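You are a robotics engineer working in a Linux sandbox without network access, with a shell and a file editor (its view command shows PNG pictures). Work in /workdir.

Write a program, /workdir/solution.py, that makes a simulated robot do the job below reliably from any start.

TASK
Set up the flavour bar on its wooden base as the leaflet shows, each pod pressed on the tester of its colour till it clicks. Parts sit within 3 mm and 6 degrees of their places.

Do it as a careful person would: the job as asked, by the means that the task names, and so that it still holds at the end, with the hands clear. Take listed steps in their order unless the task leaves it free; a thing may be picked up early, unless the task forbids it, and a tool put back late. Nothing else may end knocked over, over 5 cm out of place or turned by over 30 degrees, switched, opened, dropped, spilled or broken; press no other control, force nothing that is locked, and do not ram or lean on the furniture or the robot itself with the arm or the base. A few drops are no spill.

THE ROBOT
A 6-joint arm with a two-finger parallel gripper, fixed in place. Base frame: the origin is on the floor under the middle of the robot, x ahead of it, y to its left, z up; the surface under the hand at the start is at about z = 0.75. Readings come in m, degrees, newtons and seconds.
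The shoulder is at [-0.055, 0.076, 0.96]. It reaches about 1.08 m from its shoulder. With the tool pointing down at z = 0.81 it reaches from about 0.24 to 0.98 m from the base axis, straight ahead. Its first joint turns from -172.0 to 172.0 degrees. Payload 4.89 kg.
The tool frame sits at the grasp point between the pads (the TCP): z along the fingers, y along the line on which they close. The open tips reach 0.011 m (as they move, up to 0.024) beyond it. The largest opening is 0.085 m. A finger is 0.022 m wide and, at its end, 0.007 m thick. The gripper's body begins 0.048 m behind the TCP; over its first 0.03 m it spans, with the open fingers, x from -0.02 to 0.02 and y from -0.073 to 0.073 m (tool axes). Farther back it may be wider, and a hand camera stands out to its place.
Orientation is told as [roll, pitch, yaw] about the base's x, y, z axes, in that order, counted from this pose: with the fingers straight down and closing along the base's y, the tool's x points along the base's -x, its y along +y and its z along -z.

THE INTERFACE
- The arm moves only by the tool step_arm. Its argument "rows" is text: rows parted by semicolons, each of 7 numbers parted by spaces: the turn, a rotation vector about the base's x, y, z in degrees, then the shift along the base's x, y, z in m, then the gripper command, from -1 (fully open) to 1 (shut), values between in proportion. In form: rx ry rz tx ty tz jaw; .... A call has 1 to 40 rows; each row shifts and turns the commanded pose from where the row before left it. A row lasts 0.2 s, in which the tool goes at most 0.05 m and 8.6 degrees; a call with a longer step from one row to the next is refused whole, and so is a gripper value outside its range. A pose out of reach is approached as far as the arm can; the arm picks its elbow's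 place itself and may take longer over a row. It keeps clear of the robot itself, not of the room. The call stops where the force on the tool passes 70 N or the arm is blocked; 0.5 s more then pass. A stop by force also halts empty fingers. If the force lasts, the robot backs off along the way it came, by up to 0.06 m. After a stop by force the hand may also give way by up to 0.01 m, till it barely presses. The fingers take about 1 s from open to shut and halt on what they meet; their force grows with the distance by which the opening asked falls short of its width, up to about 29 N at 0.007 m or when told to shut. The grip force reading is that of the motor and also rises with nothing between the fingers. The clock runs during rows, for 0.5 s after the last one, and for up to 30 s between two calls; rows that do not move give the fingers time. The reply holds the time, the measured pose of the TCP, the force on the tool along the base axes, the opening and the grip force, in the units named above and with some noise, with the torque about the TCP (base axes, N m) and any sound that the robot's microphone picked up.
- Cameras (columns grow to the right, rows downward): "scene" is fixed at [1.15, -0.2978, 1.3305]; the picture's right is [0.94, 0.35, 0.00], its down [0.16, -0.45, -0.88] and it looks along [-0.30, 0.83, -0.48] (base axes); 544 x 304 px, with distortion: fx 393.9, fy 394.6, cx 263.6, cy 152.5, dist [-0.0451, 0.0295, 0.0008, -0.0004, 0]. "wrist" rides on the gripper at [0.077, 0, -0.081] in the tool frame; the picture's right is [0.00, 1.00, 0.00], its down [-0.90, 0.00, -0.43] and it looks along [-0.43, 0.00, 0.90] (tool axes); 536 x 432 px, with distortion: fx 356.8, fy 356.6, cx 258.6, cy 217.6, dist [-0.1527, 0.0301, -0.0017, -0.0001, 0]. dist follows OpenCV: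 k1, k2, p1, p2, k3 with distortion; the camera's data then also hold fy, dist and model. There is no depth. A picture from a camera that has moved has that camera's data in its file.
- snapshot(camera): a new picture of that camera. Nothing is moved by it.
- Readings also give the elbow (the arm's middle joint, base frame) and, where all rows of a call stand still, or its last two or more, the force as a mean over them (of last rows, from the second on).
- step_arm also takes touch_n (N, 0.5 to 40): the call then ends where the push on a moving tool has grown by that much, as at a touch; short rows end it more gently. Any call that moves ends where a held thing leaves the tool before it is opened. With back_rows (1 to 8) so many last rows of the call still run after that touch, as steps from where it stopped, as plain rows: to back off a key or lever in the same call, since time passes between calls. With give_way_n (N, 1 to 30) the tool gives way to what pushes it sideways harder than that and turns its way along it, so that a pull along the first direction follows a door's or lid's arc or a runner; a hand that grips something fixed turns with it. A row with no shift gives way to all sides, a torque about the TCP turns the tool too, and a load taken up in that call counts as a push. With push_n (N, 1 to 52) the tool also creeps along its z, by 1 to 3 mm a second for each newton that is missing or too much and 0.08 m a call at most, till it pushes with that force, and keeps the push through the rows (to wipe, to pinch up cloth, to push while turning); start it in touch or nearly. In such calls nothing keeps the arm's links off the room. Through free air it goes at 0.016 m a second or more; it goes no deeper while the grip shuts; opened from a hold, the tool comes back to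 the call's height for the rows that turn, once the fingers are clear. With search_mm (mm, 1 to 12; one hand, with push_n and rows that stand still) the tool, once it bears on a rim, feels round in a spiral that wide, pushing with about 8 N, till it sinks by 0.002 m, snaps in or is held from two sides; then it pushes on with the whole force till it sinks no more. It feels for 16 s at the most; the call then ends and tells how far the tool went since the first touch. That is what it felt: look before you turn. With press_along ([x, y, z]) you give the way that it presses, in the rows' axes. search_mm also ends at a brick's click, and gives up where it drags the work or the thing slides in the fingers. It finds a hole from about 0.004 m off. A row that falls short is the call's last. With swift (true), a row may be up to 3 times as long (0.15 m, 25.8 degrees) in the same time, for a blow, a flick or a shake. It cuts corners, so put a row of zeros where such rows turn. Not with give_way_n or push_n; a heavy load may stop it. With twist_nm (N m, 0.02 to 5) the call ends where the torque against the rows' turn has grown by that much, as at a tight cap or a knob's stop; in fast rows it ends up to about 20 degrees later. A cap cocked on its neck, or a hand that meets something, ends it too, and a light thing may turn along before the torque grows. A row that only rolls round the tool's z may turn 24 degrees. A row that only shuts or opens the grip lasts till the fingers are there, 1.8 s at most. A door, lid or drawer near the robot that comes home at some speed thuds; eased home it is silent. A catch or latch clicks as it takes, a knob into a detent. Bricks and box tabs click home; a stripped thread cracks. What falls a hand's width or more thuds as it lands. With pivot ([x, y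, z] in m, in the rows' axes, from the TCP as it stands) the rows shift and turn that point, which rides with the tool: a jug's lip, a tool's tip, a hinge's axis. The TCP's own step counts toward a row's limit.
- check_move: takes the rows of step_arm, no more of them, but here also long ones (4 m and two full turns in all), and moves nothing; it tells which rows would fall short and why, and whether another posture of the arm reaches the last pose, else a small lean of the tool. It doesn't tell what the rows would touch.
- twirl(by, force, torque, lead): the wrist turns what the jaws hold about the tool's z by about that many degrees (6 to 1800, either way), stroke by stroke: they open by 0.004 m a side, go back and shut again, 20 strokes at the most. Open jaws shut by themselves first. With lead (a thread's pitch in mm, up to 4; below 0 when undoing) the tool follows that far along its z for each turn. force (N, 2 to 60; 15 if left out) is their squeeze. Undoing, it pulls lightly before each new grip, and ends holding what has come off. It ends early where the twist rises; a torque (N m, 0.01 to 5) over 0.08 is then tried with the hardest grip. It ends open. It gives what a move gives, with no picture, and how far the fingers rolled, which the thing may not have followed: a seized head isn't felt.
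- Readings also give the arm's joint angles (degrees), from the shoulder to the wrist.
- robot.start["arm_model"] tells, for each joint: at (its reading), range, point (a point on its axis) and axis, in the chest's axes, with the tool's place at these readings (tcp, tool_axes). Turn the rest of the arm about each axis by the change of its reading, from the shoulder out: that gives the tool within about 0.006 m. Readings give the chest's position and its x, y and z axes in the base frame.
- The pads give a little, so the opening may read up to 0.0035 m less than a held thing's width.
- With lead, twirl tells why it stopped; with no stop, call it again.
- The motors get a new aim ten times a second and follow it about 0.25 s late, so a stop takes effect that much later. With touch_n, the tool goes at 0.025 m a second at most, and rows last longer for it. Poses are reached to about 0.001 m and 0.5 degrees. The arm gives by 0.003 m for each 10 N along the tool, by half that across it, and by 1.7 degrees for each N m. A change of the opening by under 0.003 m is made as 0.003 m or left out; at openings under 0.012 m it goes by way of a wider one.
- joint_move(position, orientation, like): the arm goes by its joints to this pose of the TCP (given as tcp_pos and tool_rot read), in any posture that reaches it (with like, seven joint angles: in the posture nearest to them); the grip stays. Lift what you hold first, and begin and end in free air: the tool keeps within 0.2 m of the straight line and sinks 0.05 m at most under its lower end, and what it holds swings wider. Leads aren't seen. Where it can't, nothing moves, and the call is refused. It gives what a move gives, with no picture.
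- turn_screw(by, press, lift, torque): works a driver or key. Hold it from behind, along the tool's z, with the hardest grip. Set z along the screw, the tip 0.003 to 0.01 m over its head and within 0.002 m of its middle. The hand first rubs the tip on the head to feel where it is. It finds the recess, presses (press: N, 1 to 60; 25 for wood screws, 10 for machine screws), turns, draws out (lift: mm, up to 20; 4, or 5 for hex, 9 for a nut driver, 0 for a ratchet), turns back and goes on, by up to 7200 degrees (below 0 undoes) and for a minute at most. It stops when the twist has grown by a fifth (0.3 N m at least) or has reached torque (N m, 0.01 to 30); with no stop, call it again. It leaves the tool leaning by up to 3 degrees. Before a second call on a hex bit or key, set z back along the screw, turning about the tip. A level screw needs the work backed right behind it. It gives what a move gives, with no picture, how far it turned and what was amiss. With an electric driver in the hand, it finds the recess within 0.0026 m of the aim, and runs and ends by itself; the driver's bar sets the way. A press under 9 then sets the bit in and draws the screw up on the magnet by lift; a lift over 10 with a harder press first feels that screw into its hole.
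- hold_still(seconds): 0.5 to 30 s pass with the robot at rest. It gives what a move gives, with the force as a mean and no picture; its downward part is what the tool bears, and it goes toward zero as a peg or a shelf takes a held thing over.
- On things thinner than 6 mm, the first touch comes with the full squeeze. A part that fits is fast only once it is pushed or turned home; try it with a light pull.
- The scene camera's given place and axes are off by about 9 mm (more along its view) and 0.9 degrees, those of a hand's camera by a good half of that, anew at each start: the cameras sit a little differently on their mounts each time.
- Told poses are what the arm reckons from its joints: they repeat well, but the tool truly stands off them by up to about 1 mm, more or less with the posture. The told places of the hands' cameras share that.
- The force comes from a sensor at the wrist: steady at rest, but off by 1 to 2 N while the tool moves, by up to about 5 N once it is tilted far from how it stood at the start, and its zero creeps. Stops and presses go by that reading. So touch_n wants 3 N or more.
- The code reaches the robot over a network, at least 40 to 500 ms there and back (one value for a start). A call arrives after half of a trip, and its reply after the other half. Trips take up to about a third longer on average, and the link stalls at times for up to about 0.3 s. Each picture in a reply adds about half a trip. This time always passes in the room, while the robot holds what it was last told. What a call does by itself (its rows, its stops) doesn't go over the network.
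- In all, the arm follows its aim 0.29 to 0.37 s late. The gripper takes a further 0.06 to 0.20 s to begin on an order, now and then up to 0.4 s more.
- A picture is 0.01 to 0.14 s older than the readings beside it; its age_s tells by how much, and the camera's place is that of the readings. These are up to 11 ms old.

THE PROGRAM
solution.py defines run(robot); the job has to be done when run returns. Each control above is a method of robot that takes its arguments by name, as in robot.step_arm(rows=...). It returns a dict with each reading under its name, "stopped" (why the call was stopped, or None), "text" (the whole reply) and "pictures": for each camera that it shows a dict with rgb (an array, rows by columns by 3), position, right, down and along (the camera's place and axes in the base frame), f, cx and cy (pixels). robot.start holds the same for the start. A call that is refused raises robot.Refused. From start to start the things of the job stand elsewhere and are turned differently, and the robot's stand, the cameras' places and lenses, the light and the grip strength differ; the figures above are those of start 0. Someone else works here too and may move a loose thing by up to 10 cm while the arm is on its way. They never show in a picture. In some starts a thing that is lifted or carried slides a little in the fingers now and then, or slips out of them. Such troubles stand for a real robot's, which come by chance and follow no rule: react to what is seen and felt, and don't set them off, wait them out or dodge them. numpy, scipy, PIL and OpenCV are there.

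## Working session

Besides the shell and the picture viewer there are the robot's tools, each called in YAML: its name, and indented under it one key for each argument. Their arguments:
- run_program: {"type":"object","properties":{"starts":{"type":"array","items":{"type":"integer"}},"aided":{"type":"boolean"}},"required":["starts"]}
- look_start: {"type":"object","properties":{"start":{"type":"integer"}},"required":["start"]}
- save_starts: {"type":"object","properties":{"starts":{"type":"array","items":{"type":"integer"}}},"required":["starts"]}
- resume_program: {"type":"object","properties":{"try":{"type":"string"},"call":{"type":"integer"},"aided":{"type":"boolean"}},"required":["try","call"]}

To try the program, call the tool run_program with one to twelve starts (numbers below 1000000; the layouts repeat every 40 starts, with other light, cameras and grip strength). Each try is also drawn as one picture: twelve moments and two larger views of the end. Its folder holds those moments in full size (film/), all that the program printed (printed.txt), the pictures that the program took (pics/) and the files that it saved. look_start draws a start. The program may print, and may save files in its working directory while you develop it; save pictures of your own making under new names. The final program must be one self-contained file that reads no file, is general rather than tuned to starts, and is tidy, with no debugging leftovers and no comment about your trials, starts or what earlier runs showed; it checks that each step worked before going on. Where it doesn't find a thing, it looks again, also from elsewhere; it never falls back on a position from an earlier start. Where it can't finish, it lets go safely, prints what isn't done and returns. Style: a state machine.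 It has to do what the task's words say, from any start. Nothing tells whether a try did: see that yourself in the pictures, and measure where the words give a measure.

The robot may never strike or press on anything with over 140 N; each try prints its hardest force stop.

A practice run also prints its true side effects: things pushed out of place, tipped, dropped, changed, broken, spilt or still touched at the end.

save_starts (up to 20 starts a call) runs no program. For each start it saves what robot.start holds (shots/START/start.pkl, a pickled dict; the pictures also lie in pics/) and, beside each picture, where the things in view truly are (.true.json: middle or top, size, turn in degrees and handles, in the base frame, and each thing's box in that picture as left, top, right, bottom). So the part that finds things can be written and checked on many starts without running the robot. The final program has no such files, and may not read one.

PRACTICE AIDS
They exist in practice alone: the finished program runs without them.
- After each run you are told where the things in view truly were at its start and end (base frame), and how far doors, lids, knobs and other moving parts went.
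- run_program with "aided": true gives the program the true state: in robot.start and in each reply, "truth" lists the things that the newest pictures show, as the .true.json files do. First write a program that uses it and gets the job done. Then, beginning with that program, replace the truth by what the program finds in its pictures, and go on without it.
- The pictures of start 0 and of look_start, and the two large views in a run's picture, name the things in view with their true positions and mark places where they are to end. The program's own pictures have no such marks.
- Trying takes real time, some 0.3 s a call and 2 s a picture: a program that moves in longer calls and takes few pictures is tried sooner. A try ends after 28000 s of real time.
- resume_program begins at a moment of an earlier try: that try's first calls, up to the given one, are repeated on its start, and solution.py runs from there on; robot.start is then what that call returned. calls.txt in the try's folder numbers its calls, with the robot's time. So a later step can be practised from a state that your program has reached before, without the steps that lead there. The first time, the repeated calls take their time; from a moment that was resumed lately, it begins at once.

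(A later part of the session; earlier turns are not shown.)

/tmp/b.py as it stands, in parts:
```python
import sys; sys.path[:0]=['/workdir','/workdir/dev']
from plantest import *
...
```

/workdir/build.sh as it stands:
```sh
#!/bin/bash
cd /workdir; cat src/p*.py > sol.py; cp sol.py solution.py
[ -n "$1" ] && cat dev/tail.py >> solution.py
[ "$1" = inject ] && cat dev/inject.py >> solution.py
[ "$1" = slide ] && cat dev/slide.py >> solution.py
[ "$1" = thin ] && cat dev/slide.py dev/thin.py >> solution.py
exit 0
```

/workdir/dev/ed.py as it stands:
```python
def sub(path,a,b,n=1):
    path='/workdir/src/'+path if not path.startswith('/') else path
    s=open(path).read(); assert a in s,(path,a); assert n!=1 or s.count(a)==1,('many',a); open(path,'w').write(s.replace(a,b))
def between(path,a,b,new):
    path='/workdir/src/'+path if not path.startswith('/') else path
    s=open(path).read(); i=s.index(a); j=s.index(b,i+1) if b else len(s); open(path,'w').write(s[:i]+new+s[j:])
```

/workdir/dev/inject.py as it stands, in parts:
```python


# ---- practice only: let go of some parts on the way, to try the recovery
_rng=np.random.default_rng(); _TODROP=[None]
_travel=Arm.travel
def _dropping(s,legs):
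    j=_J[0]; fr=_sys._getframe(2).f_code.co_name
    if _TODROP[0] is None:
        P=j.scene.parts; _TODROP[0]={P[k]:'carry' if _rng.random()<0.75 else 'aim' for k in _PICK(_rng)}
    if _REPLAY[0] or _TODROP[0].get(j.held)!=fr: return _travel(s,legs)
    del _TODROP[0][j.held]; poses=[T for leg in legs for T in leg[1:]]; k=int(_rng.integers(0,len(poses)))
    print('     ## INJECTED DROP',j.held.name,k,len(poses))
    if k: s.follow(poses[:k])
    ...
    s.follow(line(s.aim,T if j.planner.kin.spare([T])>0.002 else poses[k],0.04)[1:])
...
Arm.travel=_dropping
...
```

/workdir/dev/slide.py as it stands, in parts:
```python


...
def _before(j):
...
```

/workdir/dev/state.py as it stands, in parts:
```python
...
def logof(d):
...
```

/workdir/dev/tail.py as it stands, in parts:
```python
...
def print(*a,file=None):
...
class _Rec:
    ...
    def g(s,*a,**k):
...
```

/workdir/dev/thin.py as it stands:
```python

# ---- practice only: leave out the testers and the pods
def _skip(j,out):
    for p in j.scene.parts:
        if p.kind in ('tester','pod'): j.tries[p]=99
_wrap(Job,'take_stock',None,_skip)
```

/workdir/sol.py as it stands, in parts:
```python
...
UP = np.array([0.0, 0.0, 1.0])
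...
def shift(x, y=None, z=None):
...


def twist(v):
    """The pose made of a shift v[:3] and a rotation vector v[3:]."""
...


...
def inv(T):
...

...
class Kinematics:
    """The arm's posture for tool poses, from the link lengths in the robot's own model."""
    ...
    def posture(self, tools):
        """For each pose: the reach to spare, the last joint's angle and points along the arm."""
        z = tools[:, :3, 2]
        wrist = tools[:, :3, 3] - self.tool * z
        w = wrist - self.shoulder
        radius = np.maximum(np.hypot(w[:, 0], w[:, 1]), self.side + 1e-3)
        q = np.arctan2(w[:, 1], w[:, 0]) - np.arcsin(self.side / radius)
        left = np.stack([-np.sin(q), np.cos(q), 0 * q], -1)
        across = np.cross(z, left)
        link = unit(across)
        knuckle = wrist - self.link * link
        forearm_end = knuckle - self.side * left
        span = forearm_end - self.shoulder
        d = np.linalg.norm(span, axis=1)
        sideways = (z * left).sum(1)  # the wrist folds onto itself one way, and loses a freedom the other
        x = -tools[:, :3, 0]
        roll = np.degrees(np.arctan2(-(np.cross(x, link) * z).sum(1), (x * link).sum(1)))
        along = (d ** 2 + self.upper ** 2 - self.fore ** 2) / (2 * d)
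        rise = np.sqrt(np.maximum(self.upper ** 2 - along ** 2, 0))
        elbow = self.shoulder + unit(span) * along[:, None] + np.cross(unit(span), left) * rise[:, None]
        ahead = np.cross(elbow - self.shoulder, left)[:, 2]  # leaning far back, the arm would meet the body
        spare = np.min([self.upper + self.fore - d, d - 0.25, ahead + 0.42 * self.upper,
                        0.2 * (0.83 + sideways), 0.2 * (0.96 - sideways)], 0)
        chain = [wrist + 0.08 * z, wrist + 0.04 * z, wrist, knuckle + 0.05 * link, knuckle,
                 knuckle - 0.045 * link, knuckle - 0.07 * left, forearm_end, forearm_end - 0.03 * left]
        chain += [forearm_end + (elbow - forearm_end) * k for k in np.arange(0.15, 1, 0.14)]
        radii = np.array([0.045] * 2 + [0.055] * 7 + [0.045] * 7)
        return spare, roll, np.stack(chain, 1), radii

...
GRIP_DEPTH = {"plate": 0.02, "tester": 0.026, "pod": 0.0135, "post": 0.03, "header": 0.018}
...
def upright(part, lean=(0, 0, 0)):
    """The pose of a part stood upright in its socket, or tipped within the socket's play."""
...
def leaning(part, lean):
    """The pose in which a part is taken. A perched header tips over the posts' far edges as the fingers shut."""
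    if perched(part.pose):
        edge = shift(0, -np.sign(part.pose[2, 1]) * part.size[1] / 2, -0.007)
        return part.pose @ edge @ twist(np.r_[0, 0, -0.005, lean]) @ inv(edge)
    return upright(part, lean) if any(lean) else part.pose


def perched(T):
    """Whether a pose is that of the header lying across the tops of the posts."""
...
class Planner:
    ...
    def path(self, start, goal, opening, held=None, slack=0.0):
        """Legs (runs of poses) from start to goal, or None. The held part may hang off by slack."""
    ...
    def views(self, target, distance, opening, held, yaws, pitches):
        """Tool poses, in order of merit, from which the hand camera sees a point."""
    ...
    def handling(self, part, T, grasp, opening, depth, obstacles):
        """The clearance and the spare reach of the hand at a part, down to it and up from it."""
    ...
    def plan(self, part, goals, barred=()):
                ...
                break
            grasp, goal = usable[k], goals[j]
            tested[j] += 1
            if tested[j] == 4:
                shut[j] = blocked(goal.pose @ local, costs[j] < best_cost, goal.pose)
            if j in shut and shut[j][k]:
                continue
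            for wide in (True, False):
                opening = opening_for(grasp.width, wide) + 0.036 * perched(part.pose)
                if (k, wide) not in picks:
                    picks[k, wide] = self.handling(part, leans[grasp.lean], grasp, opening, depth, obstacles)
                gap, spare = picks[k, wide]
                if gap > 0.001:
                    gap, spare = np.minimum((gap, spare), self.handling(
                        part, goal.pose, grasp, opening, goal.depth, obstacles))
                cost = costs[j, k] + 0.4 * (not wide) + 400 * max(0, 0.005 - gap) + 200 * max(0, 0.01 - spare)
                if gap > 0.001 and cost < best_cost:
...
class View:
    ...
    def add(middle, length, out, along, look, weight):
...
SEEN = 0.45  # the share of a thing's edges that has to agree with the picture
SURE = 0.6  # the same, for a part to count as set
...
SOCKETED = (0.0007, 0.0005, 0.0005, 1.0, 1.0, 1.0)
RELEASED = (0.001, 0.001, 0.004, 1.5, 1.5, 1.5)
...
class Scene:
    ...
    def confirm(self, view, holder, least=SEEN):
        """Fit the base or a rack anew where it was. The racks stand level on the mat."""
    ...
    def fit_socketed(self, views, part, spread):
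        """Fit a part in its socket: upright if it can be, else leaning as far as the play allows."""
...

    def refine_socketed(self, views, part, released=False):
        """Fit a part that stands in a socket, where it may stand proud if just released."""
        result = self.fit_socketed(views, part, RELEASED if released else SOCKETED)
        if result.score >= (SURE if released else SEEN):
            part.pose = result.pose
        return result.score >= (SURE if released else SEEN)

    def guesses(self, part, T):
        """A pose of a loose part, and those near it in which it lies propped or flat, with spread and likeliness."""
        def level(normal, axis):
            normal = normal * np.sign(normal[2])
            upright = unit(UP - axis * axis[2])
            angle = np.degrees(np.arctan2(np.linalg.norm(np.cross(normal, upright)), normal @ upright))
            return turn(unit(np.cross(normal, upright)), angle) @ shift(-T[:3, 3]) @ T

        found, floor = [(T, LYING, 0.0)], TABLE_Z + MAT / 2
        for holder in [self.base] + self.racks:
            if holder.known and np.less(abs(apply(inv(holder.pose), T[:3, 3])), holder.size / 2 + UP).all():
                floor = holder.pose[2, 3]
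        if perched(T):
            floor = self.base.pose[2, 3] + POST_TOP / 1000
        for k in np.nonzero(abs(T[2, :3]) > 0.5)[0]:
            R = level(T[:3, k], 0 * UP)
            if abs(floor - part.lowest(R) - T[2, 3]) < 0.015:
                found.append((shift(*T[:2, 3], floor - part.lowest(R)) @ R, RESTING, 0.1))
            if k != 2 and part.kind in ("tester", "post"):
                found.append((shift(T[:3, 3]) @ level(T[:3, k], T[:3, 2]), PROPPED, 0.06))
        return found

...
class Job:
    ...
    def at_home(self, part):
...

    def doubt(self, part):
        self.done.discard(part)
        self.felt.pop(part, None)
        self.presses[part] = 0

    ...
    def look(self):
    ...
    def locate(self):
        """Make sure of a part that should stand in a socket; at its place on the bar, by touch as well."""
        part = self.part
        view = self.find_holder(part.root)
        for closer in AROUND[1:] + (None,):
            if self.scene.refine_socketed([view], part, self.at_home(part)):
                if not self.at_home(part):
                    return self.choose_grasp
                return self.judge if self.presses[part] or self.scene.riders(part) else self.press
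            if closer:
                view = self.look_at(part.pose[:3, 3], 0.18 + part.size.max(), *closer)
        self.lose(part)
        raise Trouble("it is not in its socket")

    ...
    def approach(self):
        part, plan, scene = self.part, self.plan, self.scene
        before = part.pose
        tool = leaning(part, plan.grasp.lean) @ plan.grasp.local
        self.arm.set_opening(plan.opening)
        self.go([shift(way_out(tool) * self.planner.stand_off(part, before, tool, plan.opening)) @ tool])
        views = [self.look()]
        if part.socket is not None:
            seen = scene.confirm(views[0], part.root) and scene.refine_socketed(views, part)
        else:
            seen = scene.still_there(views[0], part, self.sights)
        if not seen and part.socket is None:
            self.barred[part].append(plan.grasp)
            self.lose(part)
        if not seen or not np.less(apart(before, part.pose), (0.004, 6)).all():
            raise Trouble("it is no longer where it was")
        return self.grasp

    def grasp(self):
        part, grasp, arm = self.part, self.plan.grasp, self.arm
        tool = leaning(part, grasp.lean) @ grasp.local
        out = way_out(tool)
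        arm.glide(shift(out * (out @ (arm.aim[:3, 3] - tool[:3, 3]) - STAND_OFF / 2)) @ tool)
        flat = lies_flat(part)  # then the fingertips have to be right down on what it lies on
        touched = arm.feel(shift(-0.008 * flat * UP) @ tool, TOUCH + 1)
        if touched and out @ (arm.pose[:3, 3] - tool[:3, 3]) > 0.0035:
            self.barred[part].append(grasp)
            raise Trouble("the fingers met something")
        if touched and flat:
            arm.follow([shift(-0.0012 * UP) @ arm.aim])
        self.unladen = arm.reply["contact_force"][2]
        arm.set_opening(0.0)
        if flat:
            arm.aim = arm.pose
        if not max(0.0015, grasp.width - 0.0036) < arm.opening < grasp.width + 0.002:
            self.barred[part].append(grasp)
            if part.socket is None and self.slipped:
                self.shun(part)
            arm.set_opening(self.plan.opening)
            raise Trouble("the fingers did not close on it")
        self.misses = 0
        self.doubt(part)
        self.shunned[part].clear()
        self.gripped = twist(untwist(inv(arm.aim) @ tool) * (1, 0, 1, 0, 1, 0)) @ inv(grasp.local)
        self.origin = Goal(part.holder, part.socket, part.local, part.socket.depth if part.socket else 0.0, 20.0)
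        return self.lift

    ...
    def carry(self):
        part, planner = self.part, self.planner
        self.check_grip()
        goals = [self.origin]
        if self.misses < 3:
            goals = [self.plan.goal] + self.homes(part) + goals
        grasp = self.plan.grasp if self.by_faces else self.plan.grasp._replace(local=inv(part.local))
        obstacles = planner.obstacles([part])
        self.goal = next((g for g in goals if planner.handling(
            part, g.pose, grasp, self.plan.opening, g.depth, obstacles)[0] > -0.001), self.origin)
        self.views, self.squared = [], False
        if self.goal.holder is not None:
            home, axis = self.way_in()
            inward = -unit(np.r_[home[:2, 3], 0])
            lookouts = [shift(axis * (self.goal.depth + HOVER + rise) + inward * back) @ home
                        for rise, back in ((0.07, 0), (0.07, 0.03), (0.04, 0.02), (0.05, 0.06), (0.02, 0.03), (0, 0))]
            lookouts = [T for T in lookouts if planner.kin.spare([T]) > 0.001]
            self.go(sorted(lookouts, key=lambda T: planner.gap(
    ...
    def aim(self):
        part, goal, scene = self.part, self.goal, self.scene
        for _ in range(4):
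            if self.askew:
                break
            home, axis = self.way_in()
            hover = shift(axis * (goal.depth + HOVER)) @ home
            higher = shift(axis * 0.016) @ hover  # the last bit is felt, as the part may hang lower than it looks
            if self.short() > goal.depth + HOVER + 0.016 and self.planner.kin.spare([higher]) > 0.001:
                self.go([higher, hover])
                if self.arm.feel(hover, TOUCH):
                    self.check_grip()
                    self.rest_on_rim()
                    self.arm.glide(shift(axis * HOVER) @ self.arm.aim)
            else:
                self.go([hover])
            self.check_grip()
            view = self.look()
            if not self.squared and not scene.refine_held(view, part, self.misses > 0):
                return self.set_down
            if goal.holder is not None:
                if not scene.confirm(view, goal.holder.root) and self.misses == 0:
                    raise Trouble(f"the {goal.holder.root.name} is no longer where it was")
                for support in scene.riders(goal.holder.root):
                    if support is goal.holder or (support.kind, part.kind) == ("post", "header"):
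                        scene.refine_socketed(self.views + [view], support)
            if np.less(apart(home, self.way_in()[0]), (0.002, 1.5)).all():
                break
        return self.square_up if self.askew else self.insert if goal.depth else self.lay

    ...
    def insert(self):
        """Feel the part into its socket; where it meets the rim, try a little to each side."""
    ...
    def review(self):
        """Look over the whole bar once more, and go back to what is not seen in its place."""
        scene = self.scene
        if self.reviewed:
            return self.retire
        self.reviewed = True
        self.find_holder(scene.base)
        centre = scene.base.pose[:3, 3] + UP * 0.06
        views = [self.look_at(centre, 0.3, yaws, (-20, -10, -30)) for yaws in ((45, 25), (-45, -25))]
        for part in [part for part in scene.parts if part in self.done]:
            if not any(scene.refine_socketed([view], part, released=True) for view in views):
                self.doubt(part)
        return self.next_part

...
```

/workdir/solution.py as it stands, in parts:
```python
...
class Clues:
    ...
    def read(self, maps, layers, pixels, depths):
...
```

View /workdir/v/a.png

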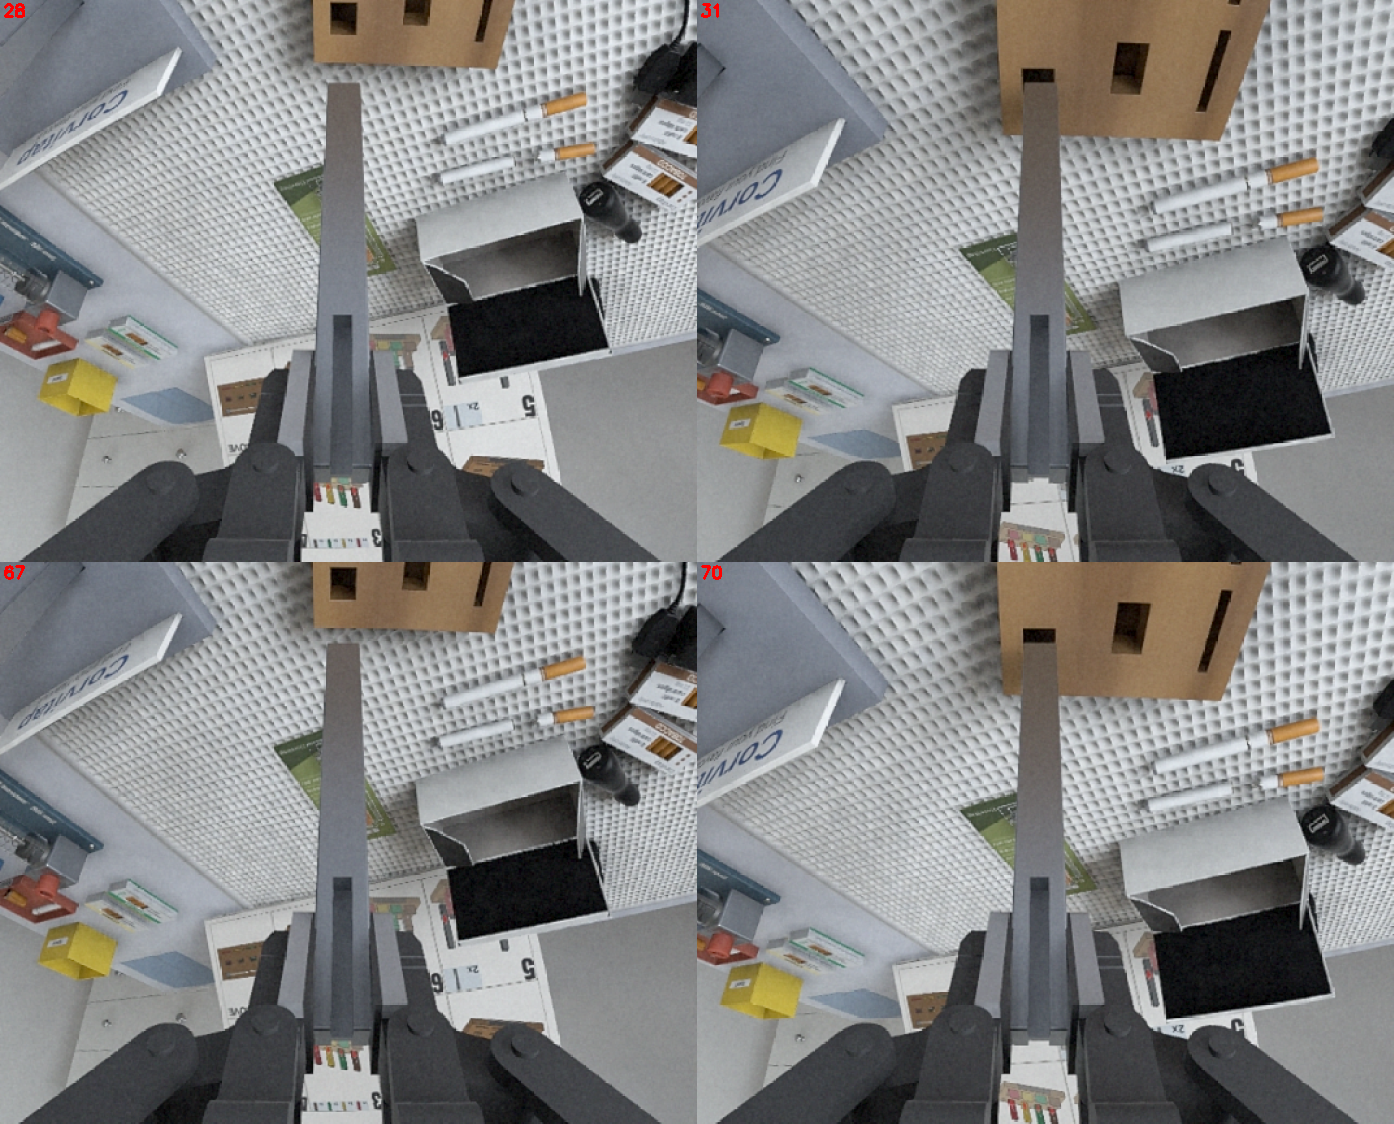

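```bash
cd /workdir; export OMP_NUM_THREADS=1; cat > /tmp/e.py <<'EOF'
import sys; sys.path.insert(0,'/workdir/dev')
from ed import *
sub('p1_model.py','ahead + 0.42 * self.upper','ahead + 0.27 * self.upper')
between('p2_plan.py','''    """The pose in which a part is taken. A perched''','    return upright(part, lean) if any','''    """The pose in which a part is taken. A perched header is pinched aslant, and tips up as it is lifted."""
    if perched(part.pose):
        pinched = shift(0, 0, (part.size[2] - GRIP_DEPTH[part.kind]) / 2)
        return shift(0.003 * UP) @ part.pose @ pinched @ twist(np.r_[0, 0, 0, lean]) @ inv(pinched)
''')
sub('p2_plan.py','0.036 * perched(part.pose)','0.02 * perched(part.pose)')
sub('p6_job.py','''        if not max(0.0015, grasp.width - 0.0036) < arm.opening < grasp.width + 0.002:
''','''        if not max(0.0015, grasp.width - 0.0036) < arm.opening < grasp.width + 0.002 + 0.009 * perched(part.pose):
''')
sub('p6_job.py','''        self.goal = next((g for g in goals if planner.handling(
''','''        self.goal = next((g for g in goals if g.holder is None or planner.handling(
''')
between('p4_scene.py','    def refine_socketed(','    def guesses(','''    def refine_socketed(self, views, part, spread=SOCKETED, least=SEEN):
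        """Fit a part that stands in a socket. False, with nothing changed, if the pictures don't show it there."""
        result = self.fit_socketed(views, part, spread)
        if result.score >= least:
            part.pose = result.pose
        return result.score >= least

''')
sub('p6_job.py','''    def doubt(self, part):
''','''    def stands(self, view, part):
        """Whether a picture shows a part in its socket. On the bar it must show clearly, unless it was felt there."""
        if not self.at_home(part):
            return self.scene.refine_socketed([view], part)
        return self.scene.refine_socketed([view], part, RELEASED, SEEN if part in self.felt else SURE)

    def doubt(self, part):
''')
sub('p6_job.py','if self.scene.refine_socketed([view], part, self.at_home(part)):','if self.stands(view, part):')
sub('p6_job.py','''        views = [self.look()]
        self.scene.confirm(views[0], self.scene.base)
        return self.judge if self.scene.refine_socketed(views, self.part, released=True) else self.locate
''','''        view = self.look()
        self.scene.confirm(view, self.scene.base)
        return self.judge if self.stands(view, self.part) else self.locate
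''')
sub('p6_job.py','if not any(scene.refine_socketed([view], part, released=True) for view in views):','if not any(scene.refine_socketed([view], part, RELEASED, SURE) for view in views):')
EOF
python /tmp/e.py; ./build.sh; grep -n "released" sol.py; (python /tmp/b.py $(seq 0 2 39) > /tmp/b0.txt 2>&1 & python /tmp/b.py $(seq 1 2 39) > /tmp/b1.txt 2>&1; wait); cat /tmp/b0.txt /tmp/b1.txt | grep -v "T0/0(15) P0/0(9) H65/[0-9]*(3)$";  (python dev/plantest.py $(seq 0 2 39) > /tmp/b0.txt 2>&1 & python dev/plantest.py $(seq 1 2 39) > /tmp/b1.txt 2>&1; wait); cat /tmp/b0.txt /tmp/b1.txt | grep -c . ; cat /tmp/b0.txt /tmp/b1.txt | grep "FAIL\|NOPATH\|LOOP\|Error\|DRAG"
```

```text
8 8s T0/0(16) P14/14(10) H67/25(4)
7 3s T0/0(15) P0/0(9) H66/19(3)
17 3s T4/4(15) P4/4(9) H65/0(3)
33 3s T0/0(15) P0/0(9) H67/25(3)
39 13s T0/0(26) P45/45(20) R68/29(8) H45/45(11)
40
2 14s tpod:0/0T(10) 54/35(4) |cpod:DRAG 54/35(5) 
4 15s tpod:0/0T(10) 54/35(4) |mpod:DRAG 45/45(6) |cpod:0/0T(9) 54/35(4) 
32 13s tpod:DRAG 45/45(6) |vpod:10/10T(12) 54/35(4) |cpod:12/10T(9) 54/35(4) 
38 10s cpla:10/10F(4) |tpod:19/70(6) |vpod:DRAG 45/45(6) |cpod:0/0T(14) 54/35R(10) 10/10(3) 
7 8s mpod:DRAG 54/35(4) |vpod:45/45(6) 
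29 12s tpod:45/45(5) |vpod:0/0T(9) 54/35(4) |cpod:DRAG 10/10T(9) 54/35(4) 
```

```bash
cd /workdir; ./build.sh inject; printf '\ndef _PICK(r): return [14]\nMOST_SECONDS=1700\n' >> solution.py; python -c "import ast;ast.parse(open('solution.py').read())"; grep -h "^calls" runs/027_*/printed.txt | tr '\n' ';'
```

```text
calls 444 pics 118 cpu 134 clock 879.7;calls 436 pics 116 cpu 132 clock 791.9;calls 486 pics 120 cpu 118 clock 919.9;calls 419 pics 111 cpu 151 clock 827.4;calls 452 pics 115 cpu 124 clock 929.4;calls 414 pics 108 cpu 124 clock 963.4;calls 541 pics 154 cpu 413 clock 1351.6;calls 397 pics 102 cpu 78 clock 756.6;calls 458 pics 126 cpu 206 clock 925.1;calls 464 pics 125 cpu 189 clock 1017.2;calls 431 pics 110 cpu 156 clock 959.1;calls 431 pics 112 cpu 126 clock 965.3;
```

run_program:
  starts: [3,10,12,17,19,25,33,38]
  aided: true

```text
start 3: the program ran to its end; ended at 1210 s after 561 calls; force stops 0; side effects: none; picture: runs/031_start3/film.png
truly, at the start (base frame, m): flavour bar base middle [0.725, 0.488, 0.765], turned 139.0 degrees; tobacco plate middle [0.868, 0.24, 0.78], turned -39.0 degrees; tobacco tester middle [0.535, 0.67, 0.796], turned -45.0 degrees; menthol plate middle [0.796, 0.298, 0.78], turned -39.0 degrees; menthol tester middle [0.6, 0.605, 0.796], turned -45.0 degrees; vanilla plate middle [0.903, 0.211, 0.78], turned -39.0 degrees; vanilla tester middle [0.502, 0.703, 0.796], turned -45.0 degrees; cherry plate middle [0.832, 0.269, 0.78], turned -39.0 degrees; cherry tester middle [0.567, 0.638, 0.796], turned -45.0 degrees; grooved post middle [0.847, 0.323, 0.834], turned -39.0 degrees; grooved post middle [0.917, 0.266, 0.834], turned -39.0 degrees; header board middle [0.919, 0.34, 0.788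], turned -39.0 degrees; tobacco pod middle [0.577, 0.501, 0.759], turned -123.0 degrees; menthol pod middle [0.518, 0.526, 0.756], turned -158.0 degrees; vanilla pod middle [0.487, 0.623, 0.781], turned -45.0 degrees; cherry pod middle [0.405, 0.638, 0.756], turned 13.0 degrees
truly, at the end (base frame, m): flavour bar base middle [0.725, 0.488, 0.765], turned 139.0 degrees; tobacco plate middle [0.811, 0.467, 0.787], turned 139.0 degrees; tobacco tester middle [0.785, 0.438, 0.799], turned 138.0 degrees; menthol plate middle [0.771, 0.501, 0.787], turned 139.0 degrees; menthol tester middle [0.746, 0.473, 0.799], turned 138.0 degrees; vanilla plate middle [0.732, 0.536, 0.787], turned 139.0 degrees; vanilla tester middle [0.707, 0.507, 0.799], turned 139.0 degrees; cherry plate middle [0.692, 0.57, 0.787], turned 139.0 degrees; cherry tester middle [0.668, 0.541, 0.799], turned 139.0 degrees; grooved post middle [0.634, 0.517, 0.835], turned -41.0 degrees; grooved post middle [0.766, 0.401, 0.835], turned -41.0 degrees; header board middle [0.699, 0.46, 0.903], turned 139.0 degrees; tobacco pod middle [0.785, 0.438, 0.848], turned 138.0 degrees; menthol pod middle [0.746, 0.473, 0.848], turned 138.0 degrees; vanilla pod middle [0.707, 0.507, 0.848], turned -41.0 degrees; cherry pod middle [0.668, 0.541, 0.848], turned 139.0 degrees
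post: stopped in row 3: the held thing left the tool; the commanded pose is now the measured one
post: it is no longer where it was
post: it is no longer where it was
post: it is no longer where it was
post: it is no longer where it was
post: it is no longer where it was
header: the held thing left the tool
header: it has slipped out of the fingers
The flavour bar is set up.
calls 562 pics 147 cpu 133 clock 1209.5

start 10: the program ran to its end; ended at 921 s after 466 calls; force stops 0; side effects: none; picture: runs/031_start10/film.png
truly, at the start (base frame, m): flavour bar base middle [0.72, 0.344, 0.764], turned -76.0 degrees; tobacco plate middle [0.928, 0.164, 0.78], turned -45.0 degrees; tobacco tester middle [0.605, 0.6, 0.796], turned -45.0 degrees; menthol plate middle [0.863, 0.229, 0.78], turned -45.0 degrees; menthol tester middle [0.67, 0.535, 0.796], turned -45.0 degrees; vanilla plate middle [0.96, 0.132, 0.78], turned -45.0 degrees; vanilla tester middle [0.573, 0.632, 0.796], turned -45.0 degrees; cherry plate middle [0.895, 0.197, 0.78], turned -45.0 degrees; cherry tester middle [0.638, 0.567, 0.796], turned -45.0 degrees; grooved post middle [0.916, 0.249, 0.834], turned -45.0 degrees; grooved post middle [0.979, 0.185, 0.834], turned -45.0 degrees; header board middle [0.989, 0.258, 0.788], turned -45.0 degrees; tobacco pod middle [0.623, 0.487, 0.781], turned -45.0 degrees; menthol pod middle [0.534, 0.507, 0.756], turned 140.0 degrees; vanilla pod middle [0.558, 0.552, 0.781], turned -45.0 degrees; cherry pod middle [0.729, 0.551, 0.759], turned 26.0 degrees
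truly, at the end (base frame, m): flavour bar base middle [0.72, 0.344, 0.764], turned -76.0 degrees; tobacco plate middle [0.663, 0.411, 0.787], turned -76.0 degrees; tobacco tester middle [0.7, 0.419, 0.799], turned -76.0 degrees; menthol plate middle [0.675, 0.36, 0.786], turned -76.0 degrees; menthol tester middle [0.712, 0.368, 0.798], turned -76.0 degrees; vanilla plate middle [0.688, 0.31, 0.785], turned -76.0 degrees; vanilla tester middle [0.725, 0.318, 0.798], turned -76.0 degrees; cherry plate middle [0.7, 0.259, 0.785], turned -76.0 degrees; cherry tester middle [0.736, 0.268, 0.797], turned -76.0 degrees; grooved post middle [0.736, 0.437, 0.836], turned -76.0 degrees; grooved post middle [0.778, 0.267, 0.833], turned -76.0 degrees; header board middle [0.757, 0.351, 0.902], turned 104.0 degrees; tobacco pod middle [0.7, 0.418, 0.848], turned -77.0 degrees; menthol pod middle [0.712, 0.367, 0.847], turned 104.0 degrees; vanilla pod middle [0.725, 0.317, 0.846], turned -76.0 degrees; cherry pod middle [0.736, 0.267, 0.846], turned 103.0 degrees
header: the held thing left the tool
The flavour bar is set up.
calls 467 pics 123 cpu 133 clock 920.6

start 12: the program ran to its end; ended at 1215 s after 596 calls; force stops 0; side effects: none; picture: runs/031_start12/film.png
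truly, at the start (base frame, m): flavour bar base middle [0.598, 0.423, 0.764], turned -153.0 degrees; tobacco plate middle [0.751, 0.199, 0.78], turned -45.0 degrees; tobacco tester middle [0.429, 0.635, 0.796], turned -45.0 degrees; menthol plate middle [0.686, 0.264, 0.78], turned -45.0 degrees; menthol tester middle [0.494, 0.57, 0.796], turned -45.0 degrees; vanilla plate middle [0.783, 0.167, 0.78], turned -45.0 degrees; vanilla tester middle [0.396, 0.668, 0.796], turned -45.0 degrees; cherry plate middle [0.718, 0.232, 0.78], turned -45.0 degrees; cherry tester middle [0.461, 0.602, 0.796], turned -45.0 degrees; grooved post middle [0.739, 0.284, 0.834], turned -45.0 degrees; grooved post middle [0.803, 0.22, 0.834], turned -45.0 degrees; header board middle [0.812, 0.293, 0.788], turned -45.0 degrees; tobacco pod middle [0.455, 0.466, 0.759], turned -153.0 degrees; menthol pod middle [0.5, 0.508, 0.759], turned -165.0 degrees; vanilla pod middle [0.381, 0.588, 0.781], turned -45.0 degrees; cherry pod middle [0.33, 0.672, 0.758], turned -164.0 degrees
truly, at the end (base frame, m): flavour bar base middle [0.598, 0.423, 0.764], turned -153.0 degrees; tobacco plate middle [0.649, 0.494, 0.787], turned -153.0 degrees; tobacco tester middle [0.667, 0.46, 0.799], turned -155.0 degrees; menthol plate middle [0.603, 0.47, 0.786], turned -153.0 degrees; menthol tester middle [0.621, 0.436, 0.798], turned -153.0 degrees; vanilla plate middle [0.556, 0.447, 0.786], turned -153.0 degrees; vanilla tester middle [0.574, 0.413, 0.798], turned -153.0 degrees; cherry plate middle [0.51, 0.424, 0.785], turned -153.0 degrees; cherry tester middle [0.528, 0.39, 0.797], turned -153.0 degrees; grooved post middle [0.693, 0.429, 0.835], turned -153.0 degrees; grooved post middle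 [0.536, 0.349, 0.833], turned -153.0 degrees; header board middle [0.614, 0.389, 0.902], turned -153.0 degrees; tobacco pod middle [0.667, 0.459, 0.848], turned 26.0 degrees; menthol pod middle [0.62, 0.436, 0.847], turned 28.0 degrees; vanilla pod middle [0.574, 0.413, 0.846], turned -153.0 degrees; cherry pod middle [0.527, 0.39, 0.846], turned -151.0 degrees
header: the held thing left the tool
header: stopped in row 20: the held thing left the tool; the commanded pose is now the measured one
header: stopped in row 6: the held thing left the tool; the commanded pose is now the measured one
header: stopped in row 4: the held thing left the tool; the commanded pose is now the measured one
header: the base is no longer where it was
The flavour bar is set up.
calls 597 pics 165 cpu 215 clock 1214.6

start 17: the program ran to its end; ended at 1660 s after 703 calls; force stops 0; side effects: none; picture: runs/031_start17/film.png
truly, at the start (base frame, m): flavour bar base middle [0.488, 0.423, 0.764], turned 58.0 degrees; tobacco plate middle [0.721, 0.234, 0.78], turned -45.0 degrees; tobacco tester middle [0.399, 0.672, 0.796], turned -47.0 degrees; menthol plate middle [0.656, 0.299, 0.78], turned -45.0 degrees; menthol tester middle [0.461, 0.604, 0.796], turned -47.0 degrees; vanilla plate middle [0.754, 0.202, 0.78], turned -45.0 degrees; vanilla tester middle [0.368, 0.705, 0.796], turned -47.0 degrees; cherry plate middle [0.688, 0.266, 0.78], turned -45.0 degrees; cherry tester middle [0.43, 0.638, 0.796], turned -47.0 degrees; grooved post middle [0.709, 0.318, 0.834], turned -45.0 degrees; grooved post middle [0.773, 0.255, 0.834], turned -45.0 degrees; header board middle [0.782, 0.328, 0.788], turned -45.0 degrees; tobacco pod middle [0.412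, 0.559, 0.781], turned -47.0 degrees; menthol pod middle [0.38, 0.525, 0.756], turned -142.0 degrees; vanilla pod middle [0.35, 0.626, 0.781], turned -47.0 degrees; cherry pod middle [0.307, 0.718, 0.758], turned 167.0 degrees
truly, at the end (base frame, m): flavour bar base middle [0.488, 0.423, 0.764], turned 58.0 degrees; tobacco plate middle [0.48, 0.335, 0.784], turned 58.0 degrees; tobacco tester middle [0.448, 0.355, 0.796], turned 58.0 degrees; menthol plate middle [0.507, 0.379, 0.785], turned 58.0 degrees; menthol tester middle [0.475, 0.399, 0.797], turned 58.0 degrees; vanilla plate middle [0.535, 0.423, 0.786], turned 58.0 degrees; vanilla tester middle [0.504, 0.443, 0.798], turned 58.0 degrees; cherry plate middle [0.638, 0.406, 0.773], turned 112.0 degrees; cherry tester middle [0.531, 0.487, 0.799], turned 58.0 degrees; grooved post middle [0.708, 0.317, 0.834], turned -45.0 degrees; grooved post middle [0.772, 0.254, 0.834], turned -45.0 degrees; header board middle [0.781, 0.328, 0.788], turned -45.0 degrees; tobacco pod middle [0.448, 0.355, 0.845], turned -123.0 degrees; menthol pod middle [0.38, 0.525, 0.756], turned -142.0 degrees; vanilla pod middle [0.503, 0.443, 0.847], turned -122.0 degrees; cherry pod middle [0.307, 0.718, 0.758], turned 167.0 degrees
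cherry plate: a pose was out of reach
cherry plate: a pose was out of reach
cherry plate: a pose was out of reach
tobacco tester: stopped in row 7: the held thing left the tool; the commanded pose is now the measured one
tobacco tester: it is not where it was seen
tobacco tester: it is not where it was seen
tobacco tester: the hand has met something on its way
tobacco tester: it does not go in
menthol pod: a pose was out of reach
menthol pod: a pose was out of reach
menthol pod: a pose was out of reach
cherry pod: a pose was out of reach
cherry pod: a pose was out of reach
cherry pod: a pose was out of reach
menthol pod: a pose was out of reach
menthol pod: a pose was out of reach
menthol pod: a pose was out of reach
cherry pod: a pose was out of reach
cherry pod: a pose was out of reach
cherry pod: a pose was out of reach
menthol pod: a pose was out of reach
menthol pod: a pose was out of reach
menthol pod: a pose was out of reach
cherry pod: a pose was out of reach
cherry pod: a pose was out of reach
cherry pod: a pose was out of reach
menthol pod: a pose was out of reach
menthol pod: a pose was out of reach
menthol pod: a pose was out of reach
cherry pod: a pose was out of reach
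cherry pod: a pose was out of reach
cherry pod: a pose was out of reach
menthol pod: a pose was out of reach
menthol pod: a pose was out of reach
menthol pod: a pose was out of reach
cherry pod: a pose was out of reach
cherry pod: a pose was out of reach
cherry pod: a pose was out of reach
post: a pose was out of reach
post: a pose was out of reach
post: a pose was out of reach
post: a pose was out of reach
post: a pose was out of reach
post: a pose was out of reach
post: a pose was out of reach
post: a pose was out of reach
post: a pose was out of reach
post: a pose was out of reach
post: a pose was out of reach
post: a pose was out of reach
post: a pose was out of reach
post: a pose was out of reach
post: a pose was out of reach
post: a pose was out of reach
post: a pose was out of reach
post: a pose was out of reach
post: a pose was out of reach
post: a pose was out of reach
post: a pose was out of reach
post: a pose was out of reach
post: a pose was out of reach
post: a pose was out of reach
post: a pose was out of reach
post: a pose was out of reach
post: a pose was out of reach
post: a pose was out of reach
post: a pose was out of reach
post: a pose was out of reach
Not done: cherry plate, menthol pod, cherry pod, post, post, header
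calls 704 pics 188 cpu 488 clock 1660.2

start 19: the program ran to its end; ended at 912 s after 484 calls; force stops 0; side effects: none; picture: runs/031_start19/film.png
truly, at the start (base frame, m): flavour bar base middle [0.749, 0.422, 0.764], turned -146.0 degrees; tobacco plate middle [0.892, 0.199, 0.78], turned -45.0 degrees; tobacco tester middle [0.57, 0.635, 0.796], turned -45.0 degrees; menthol plate middle [0.827, 0.264, 0.78], turned -45.0 degrees; menthol tester middle [0.635, 0.57, 0.796], turned -45.0 degrees; vanilla plate middle [0.925, 0.167, 0.78], turned -45.0 degrees; vanilla tester middle [0.537, 0.668, 0.796], turned -45.0 degrees; cherry plate middle [0.86, 0.232, 0.78], turned -45.0 degrees; cherry tester middle [0.602, 0.602, 0.796], turned -45.0 degrees; grooved post middle [0.88, 0.284, 0.834], turned -45.0 degrees; grooved post middle [0.944, 0.22, 0.834], turned -45.0 degrees; header board middle [0.954, 0.293, 0.788], turned -45.0 degrees; tobacco pod middle [0.521, 0.522, 0.756], turned 26.0 degrees; menthol pod middle [0.483, 0.565, 0.756], turned -134.0 degrees; vanilla pod middle [0.523, 0.588, 0.781], turned -45.0 degrees; cherry pod middle [0.49, 0.62, 0.781], turned -45.0 degrees
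truly, at the end (base frame, m): flavour bar base middle [0.749, 0.422, 0.764], turned -146.0 degrees; tobacco plate middle [0.79, 0.498, 0.787], turned -146.0 degrees; tobacco tester middle [0.812, 0.467, 0.799], turned -146.0 degrees; menthol plate middle [0.747, 0.469, 0.786], turned -146.0 degrees; menthol tester middle [0.769, 0.438, 0.798], turned -146.0 degrees; vanilla plate middle [0.705, 0.44, 0.786], turned -146.0 degrees; vanilla tester middle [0.726, 0.409, 0.798], turned -146.0 degrees; cherry plate middle [0.661, 0.411, 0.785], turned -146.0 degrees; cherry tester middle [0.683, 0.38, 0.797], turned -146.0 degrees; grooved post middle [0.696, 0.341, 0.833], turned -146.0 degrees; grooved post middle [0.842, 0.439, 0.835], turned 34.0 degrees; header board middle [0.769, 0.389, 0.902], turned 34.0 degrees; tobacco pod middle [0.812, 0.467, 0.848], turned 34.0 degrees; menthol pod middle [0.769, 0.438, 0.847], turned 34.0 degrees; vanilla pod middle [0.726, 0.409, 0.846], turned -146.0 degrees; cherry pod middle [0.682, 0.38, 0.846], turned -146.0 degrees
header: the held thing left the tool
The flavour bar is set up.
calls 485 pics 128 cpu 110 clock 911.9

start 25: the program ran to its end; ended at 1662 s after 667 calls; force stops 0; side effects: none; picture: runs/031_start25/film.png
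truly, at the start (base frame, m): flavour bar base middle [0.781, 0.483, 0.765], turned -161.0 degrees; tobacco plate middle [0.928, 0.235, 0.78], turned -45.0 degrees; tobacco tester middle [0.605, 0.671, 0.796], turned -45.0 degrees; menthol plate middle [0.863, 0.3, 0.78], turned -45.0 degrees; menthol tester middle [0.67, 0.606, 0.796], turned -45.0 degrees; vanilla plate middle [0.96, 0.203, 0.78], turned -45.0 degrees; vanilla tester middle [0.572, 0.703, 0.796], turned -45.0 degrees; cherry plate middle [0.895, 0.268, 0.78], turned -45.0 degrees; cherry tester middle [0.638, 0.638, 0.796], turned -45.0 degrees; grooved post middle [0.916, 0.319, 0.834], turned -45.0 degrees; grooved post middle [0.979, 0.256, 0.834], turned -45.0 degrees; header board middle [0.989, 0.329, 0.788], turned -45.0 degrees; tobacco pod middle [0.628, 0.508, 0.759], turned 115.0 degrees; menthol pod middle [0.59, 0.591, 0.781], turned -45.0 degrees; vanilla pod middle [0.558, 0.623, 0.781], turned -45.0 degrees; cherry pod middle [0.527, 0.579, 0.756], turned 168.0 degrees
truly, at the end (base frame, m): flavour bar base middle [0.781, 0.483, 0.765], turned -161.0 degrees; tobacco plate middle [0.841, 0.546, 0.787], turned 19.0 degrees; tobacco tester middle [0.855, 0.51, 0.799], turned -161.0 degrees; menthol plate middle [0.792, 0.529, 0.787], turned -161.0 degrees; menthol tester middle [0.806, 0.494, 0.799], turned -161.0 degrees; vanilla plate middle [0.743, 0.512, 0.787], turned -161.0 degrees; vanilla tester middle [0.756, 0.477, 0.799], turned -161.0 degrees; cherry plate middle [0.694, 0.496, 0.787], turned -161.0 degrees; cherry tester middle [0.707, 0.46, 0.799], turned -161.0 degrees; grooved post middle [0.71, 0.419, 0.835], turned -161.0 degrees; grooved post middle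 [0.877, 0.476, 0.835], turned 19.0 degrees; header board middle [0.793, 0.447, 0.903], turned 19.0 degrees; tobacco pod middle [0.855, 0.51, 0.848], turned 19.0 degrees; menthol pod middle [0.806, 0.494, 0.848], turned 19.0 degrees; vanilla pod middle [0.756, 0.477, 0.848], turned 20.0 degrees; cherry pod middle [0.707, 0.46, 0.848], turned -161.0 degrees
tobacco pod: it is not where it was seen
tobacco pod: it is not to be seen
cherry pod: stopped in row 8: the held thing left the tool; the commanded pose is now the measured one
post: stopped in row 6: the held thing left the tool; the commanded pose is now the measured one
header: the held thing left the tool
header: it is not to be seen
The flavour bar is set up.
calls 668 pics 203 cpu 393 clock 1661.7

start 33: the program ran to its end; ended at 1053 s after 539 calls; force stops 0; side effects: none; picture: runs/031_start33/film.png
truly, at the start (base frame, m): flavour bar base middle [0.761, 0.482, 0.764], turned -132.0 degrees; tobacco plate middle [0.857, 0.305, 0.78], turned -45.0 degrees; tobacco tester middle [0.535, 0.741, 0.796], turned -45.0 degrees; menthol plate middle [0.792, 0.371, 0.78], turned -45.0 degrees; menthol tester middle [0.6, 0.676, 0.796], turned -45.0 degrees; vanilla plate middle [0.89, 0.273, 0.78], turned -45.0 degrees; vanilla tester middle [0.502, 0.774, 0.796], turned -45.0 degrees; cherry plate middle [0.824, 0.338, 0.78], turned -45.0 degrees; cherry tester middle [0.567, 0.709, 0.796], turned -45.0 degrees; grooved post middle [0.845, 0.39, 0.834], turned -45.0 degrees; grooved post middle [0.909, 0.326, 0.834], turned -45.0 degrees; header board middle [0.919, 0.4, 0.788], turned -45.0 degrees; tobacco pod middle [0.485, 0.622, 0.756], turned 172.0 degrees; menthol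 pod middle [0.597, 0.591, 0.759], turned -52.0 degrees; vanilla pod middle [0.487, 0.694, 0.781], turned -45.0 degrees; cherry pod middle [0.638, 0.715, 0.759], turned -73.0 degrees
truly, at the end (base frame, m): flavour bar base middle [0.761, 0.482, 0.764], turned -132.0 degrees; tobacco plate middle [0.783, 0.566, 0.787], turned 48.0 degrees; tobacco tester middle [0.812, 0.541, 0.799], turned -133.0 degrees; menthol plate middle [0.748, 0.528, 0.786], turned -133.0 degrees; menthol tester middle [0.777, 0.503, 0.798], turned -132.0 degrees; vanilla plate middle [0.714, 0.49, 0.786], turned -133.0 degrees; vanilla tester middle [0.741, 0.464, 0.798], turned -132.0 degrees; cherry plate middle [0.679, 0.452, 0.785], turned -132.0 degrees; cherry tester middle [0.707, 0.426, 0.797], turned -132.0 degrees; grooved post middle [0.729, 0.391, 0.833], turned -132.0 degrees; grooved post middle [0.848, 0.521, 0.835], turned 48.0 degrees; header board middle [0.788, 0.455, 0.902], turned -132.0 degrees; tobacco pod middle [0.811, 0.541, 0.848], turned 47.0 degrees; menthol pod middle [0.776, 0.503, 0.847], turned 48.0 degrees; vanilla pod middle [0.741, 0.464, 0.846], turned -133.0 degrees; cherry pod middle [0.706, 0.426, 0.846], turned 47.0 degrees
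header: the held thing left the tool
header: the fingers did not close on it
The flavour bar is set up.
calls 540 pics 144 cpu 177 clock 1052.4

start 38: the program ran to its end; ended at 1735 s after 737 calls; force stops 0; side effects: none; picture: runs/031_start38/film.png
truly, at the start (base frame, m): flavour bar base middle [0.805, 0.398, 0.765], turned 23.0 degrees; tobacco plate middle [0.928, 0.164, 0.78], turned -45.0 degrees; tobacco tester middle [0.605, 0.6, 0.796], turned -45.0 degrees; menthol plate middle [0.863, 0.229, 0.78], turned -45.0 degrees; menthol tester middle [0.67, 0.535, 0.796], turned -45.0 degrees; vanilla plate middle [0.96, 0.132, 0.78], turned -45.0 degrees; vanilla tester middle [0.573, 0.632, 0.796], turned -45.0 degrees; cherry plate middle [0.895, 0.197, 0.78], turned -45.0 degrees; cherry tester middle [0.638, 0.567, 0.796], turned -45.0 degrees; grooved post middle [0.916, 0.248, 0.834], turned -45.0 degrees; grooved post middle [0.979, 0.185, 0.834], turned -45.0 degrees; header board middle [0.989, 0.258, 0.788], turned -45.0 degrees; tobacco pod middle [0.711, 0.493, 0.759], turned 13.0 degrees; menthol pod middle [0.59, 0.52, 0.781], turned -45.0 degrees; vanilla pod middle [0.525, 0.515, 0.756], turned -174.0 degrees; cherry pod middle [0.59, 0.688, 0.759], turned 59.0 degrees
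truly, at the end (base frame, m): flavour bar base middle [0.805, 0.398, 0.765], turned 23.0 degrees; tobacco plate middle [0.75, 0.33, 0.787], turned 23.0 degrees; tobacco tester middle [0.735, 0.365, 0.799], turned 24.0 degrees; menthol plate middle [0.797, 0.351, 0.787], turned 23.0 degrees; menthol tester middle [0.782, 0.386, 0.799], turned 23.0 degrees; vanilla plate middle [0.845, 0.371, 0.787], turned 23.0 degrees; vanilla tester middle [0.83, 0.406, 0.799], turned 23.0 degrees; cherry plate middle [0.892, 0.392, 0.787], turned -157.0 degrees; cherry tester middle [0.878, 0.427, 0.799], turned 23.0 degrees; grooved post middle [0.871, 0.467, 0.835], turned 23.0 degrees; grooved post middle [0.709, 0.398, 0.835], turned -157.0 degrees; header board middle [1.006, 0.332, 0.755], turned -43.0 degrees; tobacco pod middle [0.735, 0.365, 0.848], turned -157.0 degrees; menthol pod middle [0.782, 0.386, 0.848], turned -157.0 degrees; vanilla pod middle [0.83, 0.406, 0.848], turned 24.0 degrees; cherry pod middle [0.878, 0.427, 0.848], turned -157.0 degrees
header: the held thing left the tool
header: there is no room to take it
header: there is no room to take it
header: the fingers did not close on it
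header: there is no room to take it
header: there is no room to take it
header: there is no room to take it
header: the fingers met something
Not done: header
calls 738 pics 240 cpu 453 clock 1734.3
```

```bash
cd /workdir; export OMP_NUM_THREADS=1; ./build.sh; grep "out of reach, " runs/031_start17/trace.txt | sed 's/\[[0-9]*\]//; s/row [0-9]*//g; s/short by.*//' | sort | uniq -c; grep -n -B12 -m1 "out of reach, " runs/031_start17/trace.txt | cut -c1-220; cat > /tmp/c.py <<'EOF'
import sys; sys.path[:0]=['/workdir','/workdir/dev']
from state import *
import sol as S, glob, pickle
np.set_printoptions(suppress=True,precision=3,linewidth=200)
log=logof('runs/031_start17'); seen=set()
kin=S.Kinematics(log[0][2])
for k,(n,kw,o) in enumerate(log):
    if n=='step_arm' and any(x.startswith('out of reach') for x in o):
        key=tuple(np.round(o['tcp_pos'],2))
        if key in seen: continue
        seen.add(key); print(k,o['tcp_pos'],o['tool_rot'],o['joint angles'],[v[:110] for x,v in o.items() if x.startswith('out of')])
EOF
python /tmp/c.py
```

```text
    148      !! out of reach, approached as far as the arm can  (: the arm would meet the robot's body; 
138-     !![87] heard=thud stopped=stopped in row 17: the held thing left the tool; the commanded pose is now the measured one
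139-cherry plate: stopped in row 17: the held thing left the tool; the commanded pose is now the measured one
140-  [88] RECOVER cherry plate
141-  [89] SEARCH cherry plate
142-       fit plate rack     0.99 n85 [ 0.4 -1.4  0.1 -0.   0.   0.1]
143-       fit base           0.94 n297 [ 0.6  0.3  0.5  0.   0.  -0. ]
144-       seek cherry plate True [636.8 405.6 773. ] up [-10.   -0.1   0. ] None
145-  [95] INSPECT cherry plate
146-       measure cherry plate 2 views 0.83/1.38 [638.  405.9 770.8] up [-10.   0.  -0.]
147-       measure cherry plate 3 views 0.81/1.43 [637.2 406.2 772.4] up [-10.   0.  -0.]
148-  [101] CHOOSE_GRASP cherry plate
149-  [101] CHOOSE_STOP cherry plate
150:     !![101] out of reach, approached as far as the arm can row 21 (row 21: the arm would meet the robot's body; short by 0.01 m and 2.0 degrees)
101 [0.0683, 0.3139, 0.9132] [-7.3, -37.1, 14.8] [91.0, -9.2, 0.0, 144.3, 136.4, 127.6, 78.2] ["row 21 (row 21: the arm would meet the robot's body; short by 0.01 m and 2.0 degrees)"]
442 [0.0647, 0.3212, 0.9305] [4.9, -43.6, -3.5] [95.2, -7.7, 0.0, 141.9, 132.7, 133.8, 97.3] ["row 22 (row 22: the arm would meet the robot's body; short by 0.008 m and 1.0 degrees)"]
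456 [0.0496, 0.2968, 0.9086] [1.3, -43.9, -1.4] [98.2, -6.5, 0.0, 143.6, 129.6, 133.4, 102.1] ["row 13 (row 13: the arm would meet the robot's body; short by 0.021 m and 2.0 degrees)"]
462 [0.0304, 0.2951, 0.9104] [-1.0, -46.9, 2.6] [103.2, -4.6, 0.0, 141.5, 124.2, 135.6, 106.5] ["row 13 (row 13: the arm would meet the robot's body; short by 0.004 m and 0.0 degrees)"]
474 [0.0285, 0.2944, 0.9099] [0.2, -47.1, 0.8] [103.7, -4.5, 0.0, 141.3, 123.5, 135.6, 108.5] ["row 14 (row 14: the arm would meet the robot's body; short by 0.04 m and 3.0 degrees)"]
638 [0.0355, 0.2979, 0.9123] [-0.7, -45.5, 1.7] [101.6, -5.6, 0.0, 141.7, 125.3, 134.4, 104.5] ["row 1 (row 1: the arm would meet the robot's body; short by 0.021 m and 4.0 degrees)"]
642 [0.0439, 0.3019, 0.9153] [-2.2, -44.1, 3.9] [99.3, -6.6, 0.0, 141.9, 127.0, 133.5, 99.6] ["row 1 (row 1: the arm would meet the robot's body; short by 0.021 m and 4.0 degrees)"]
```

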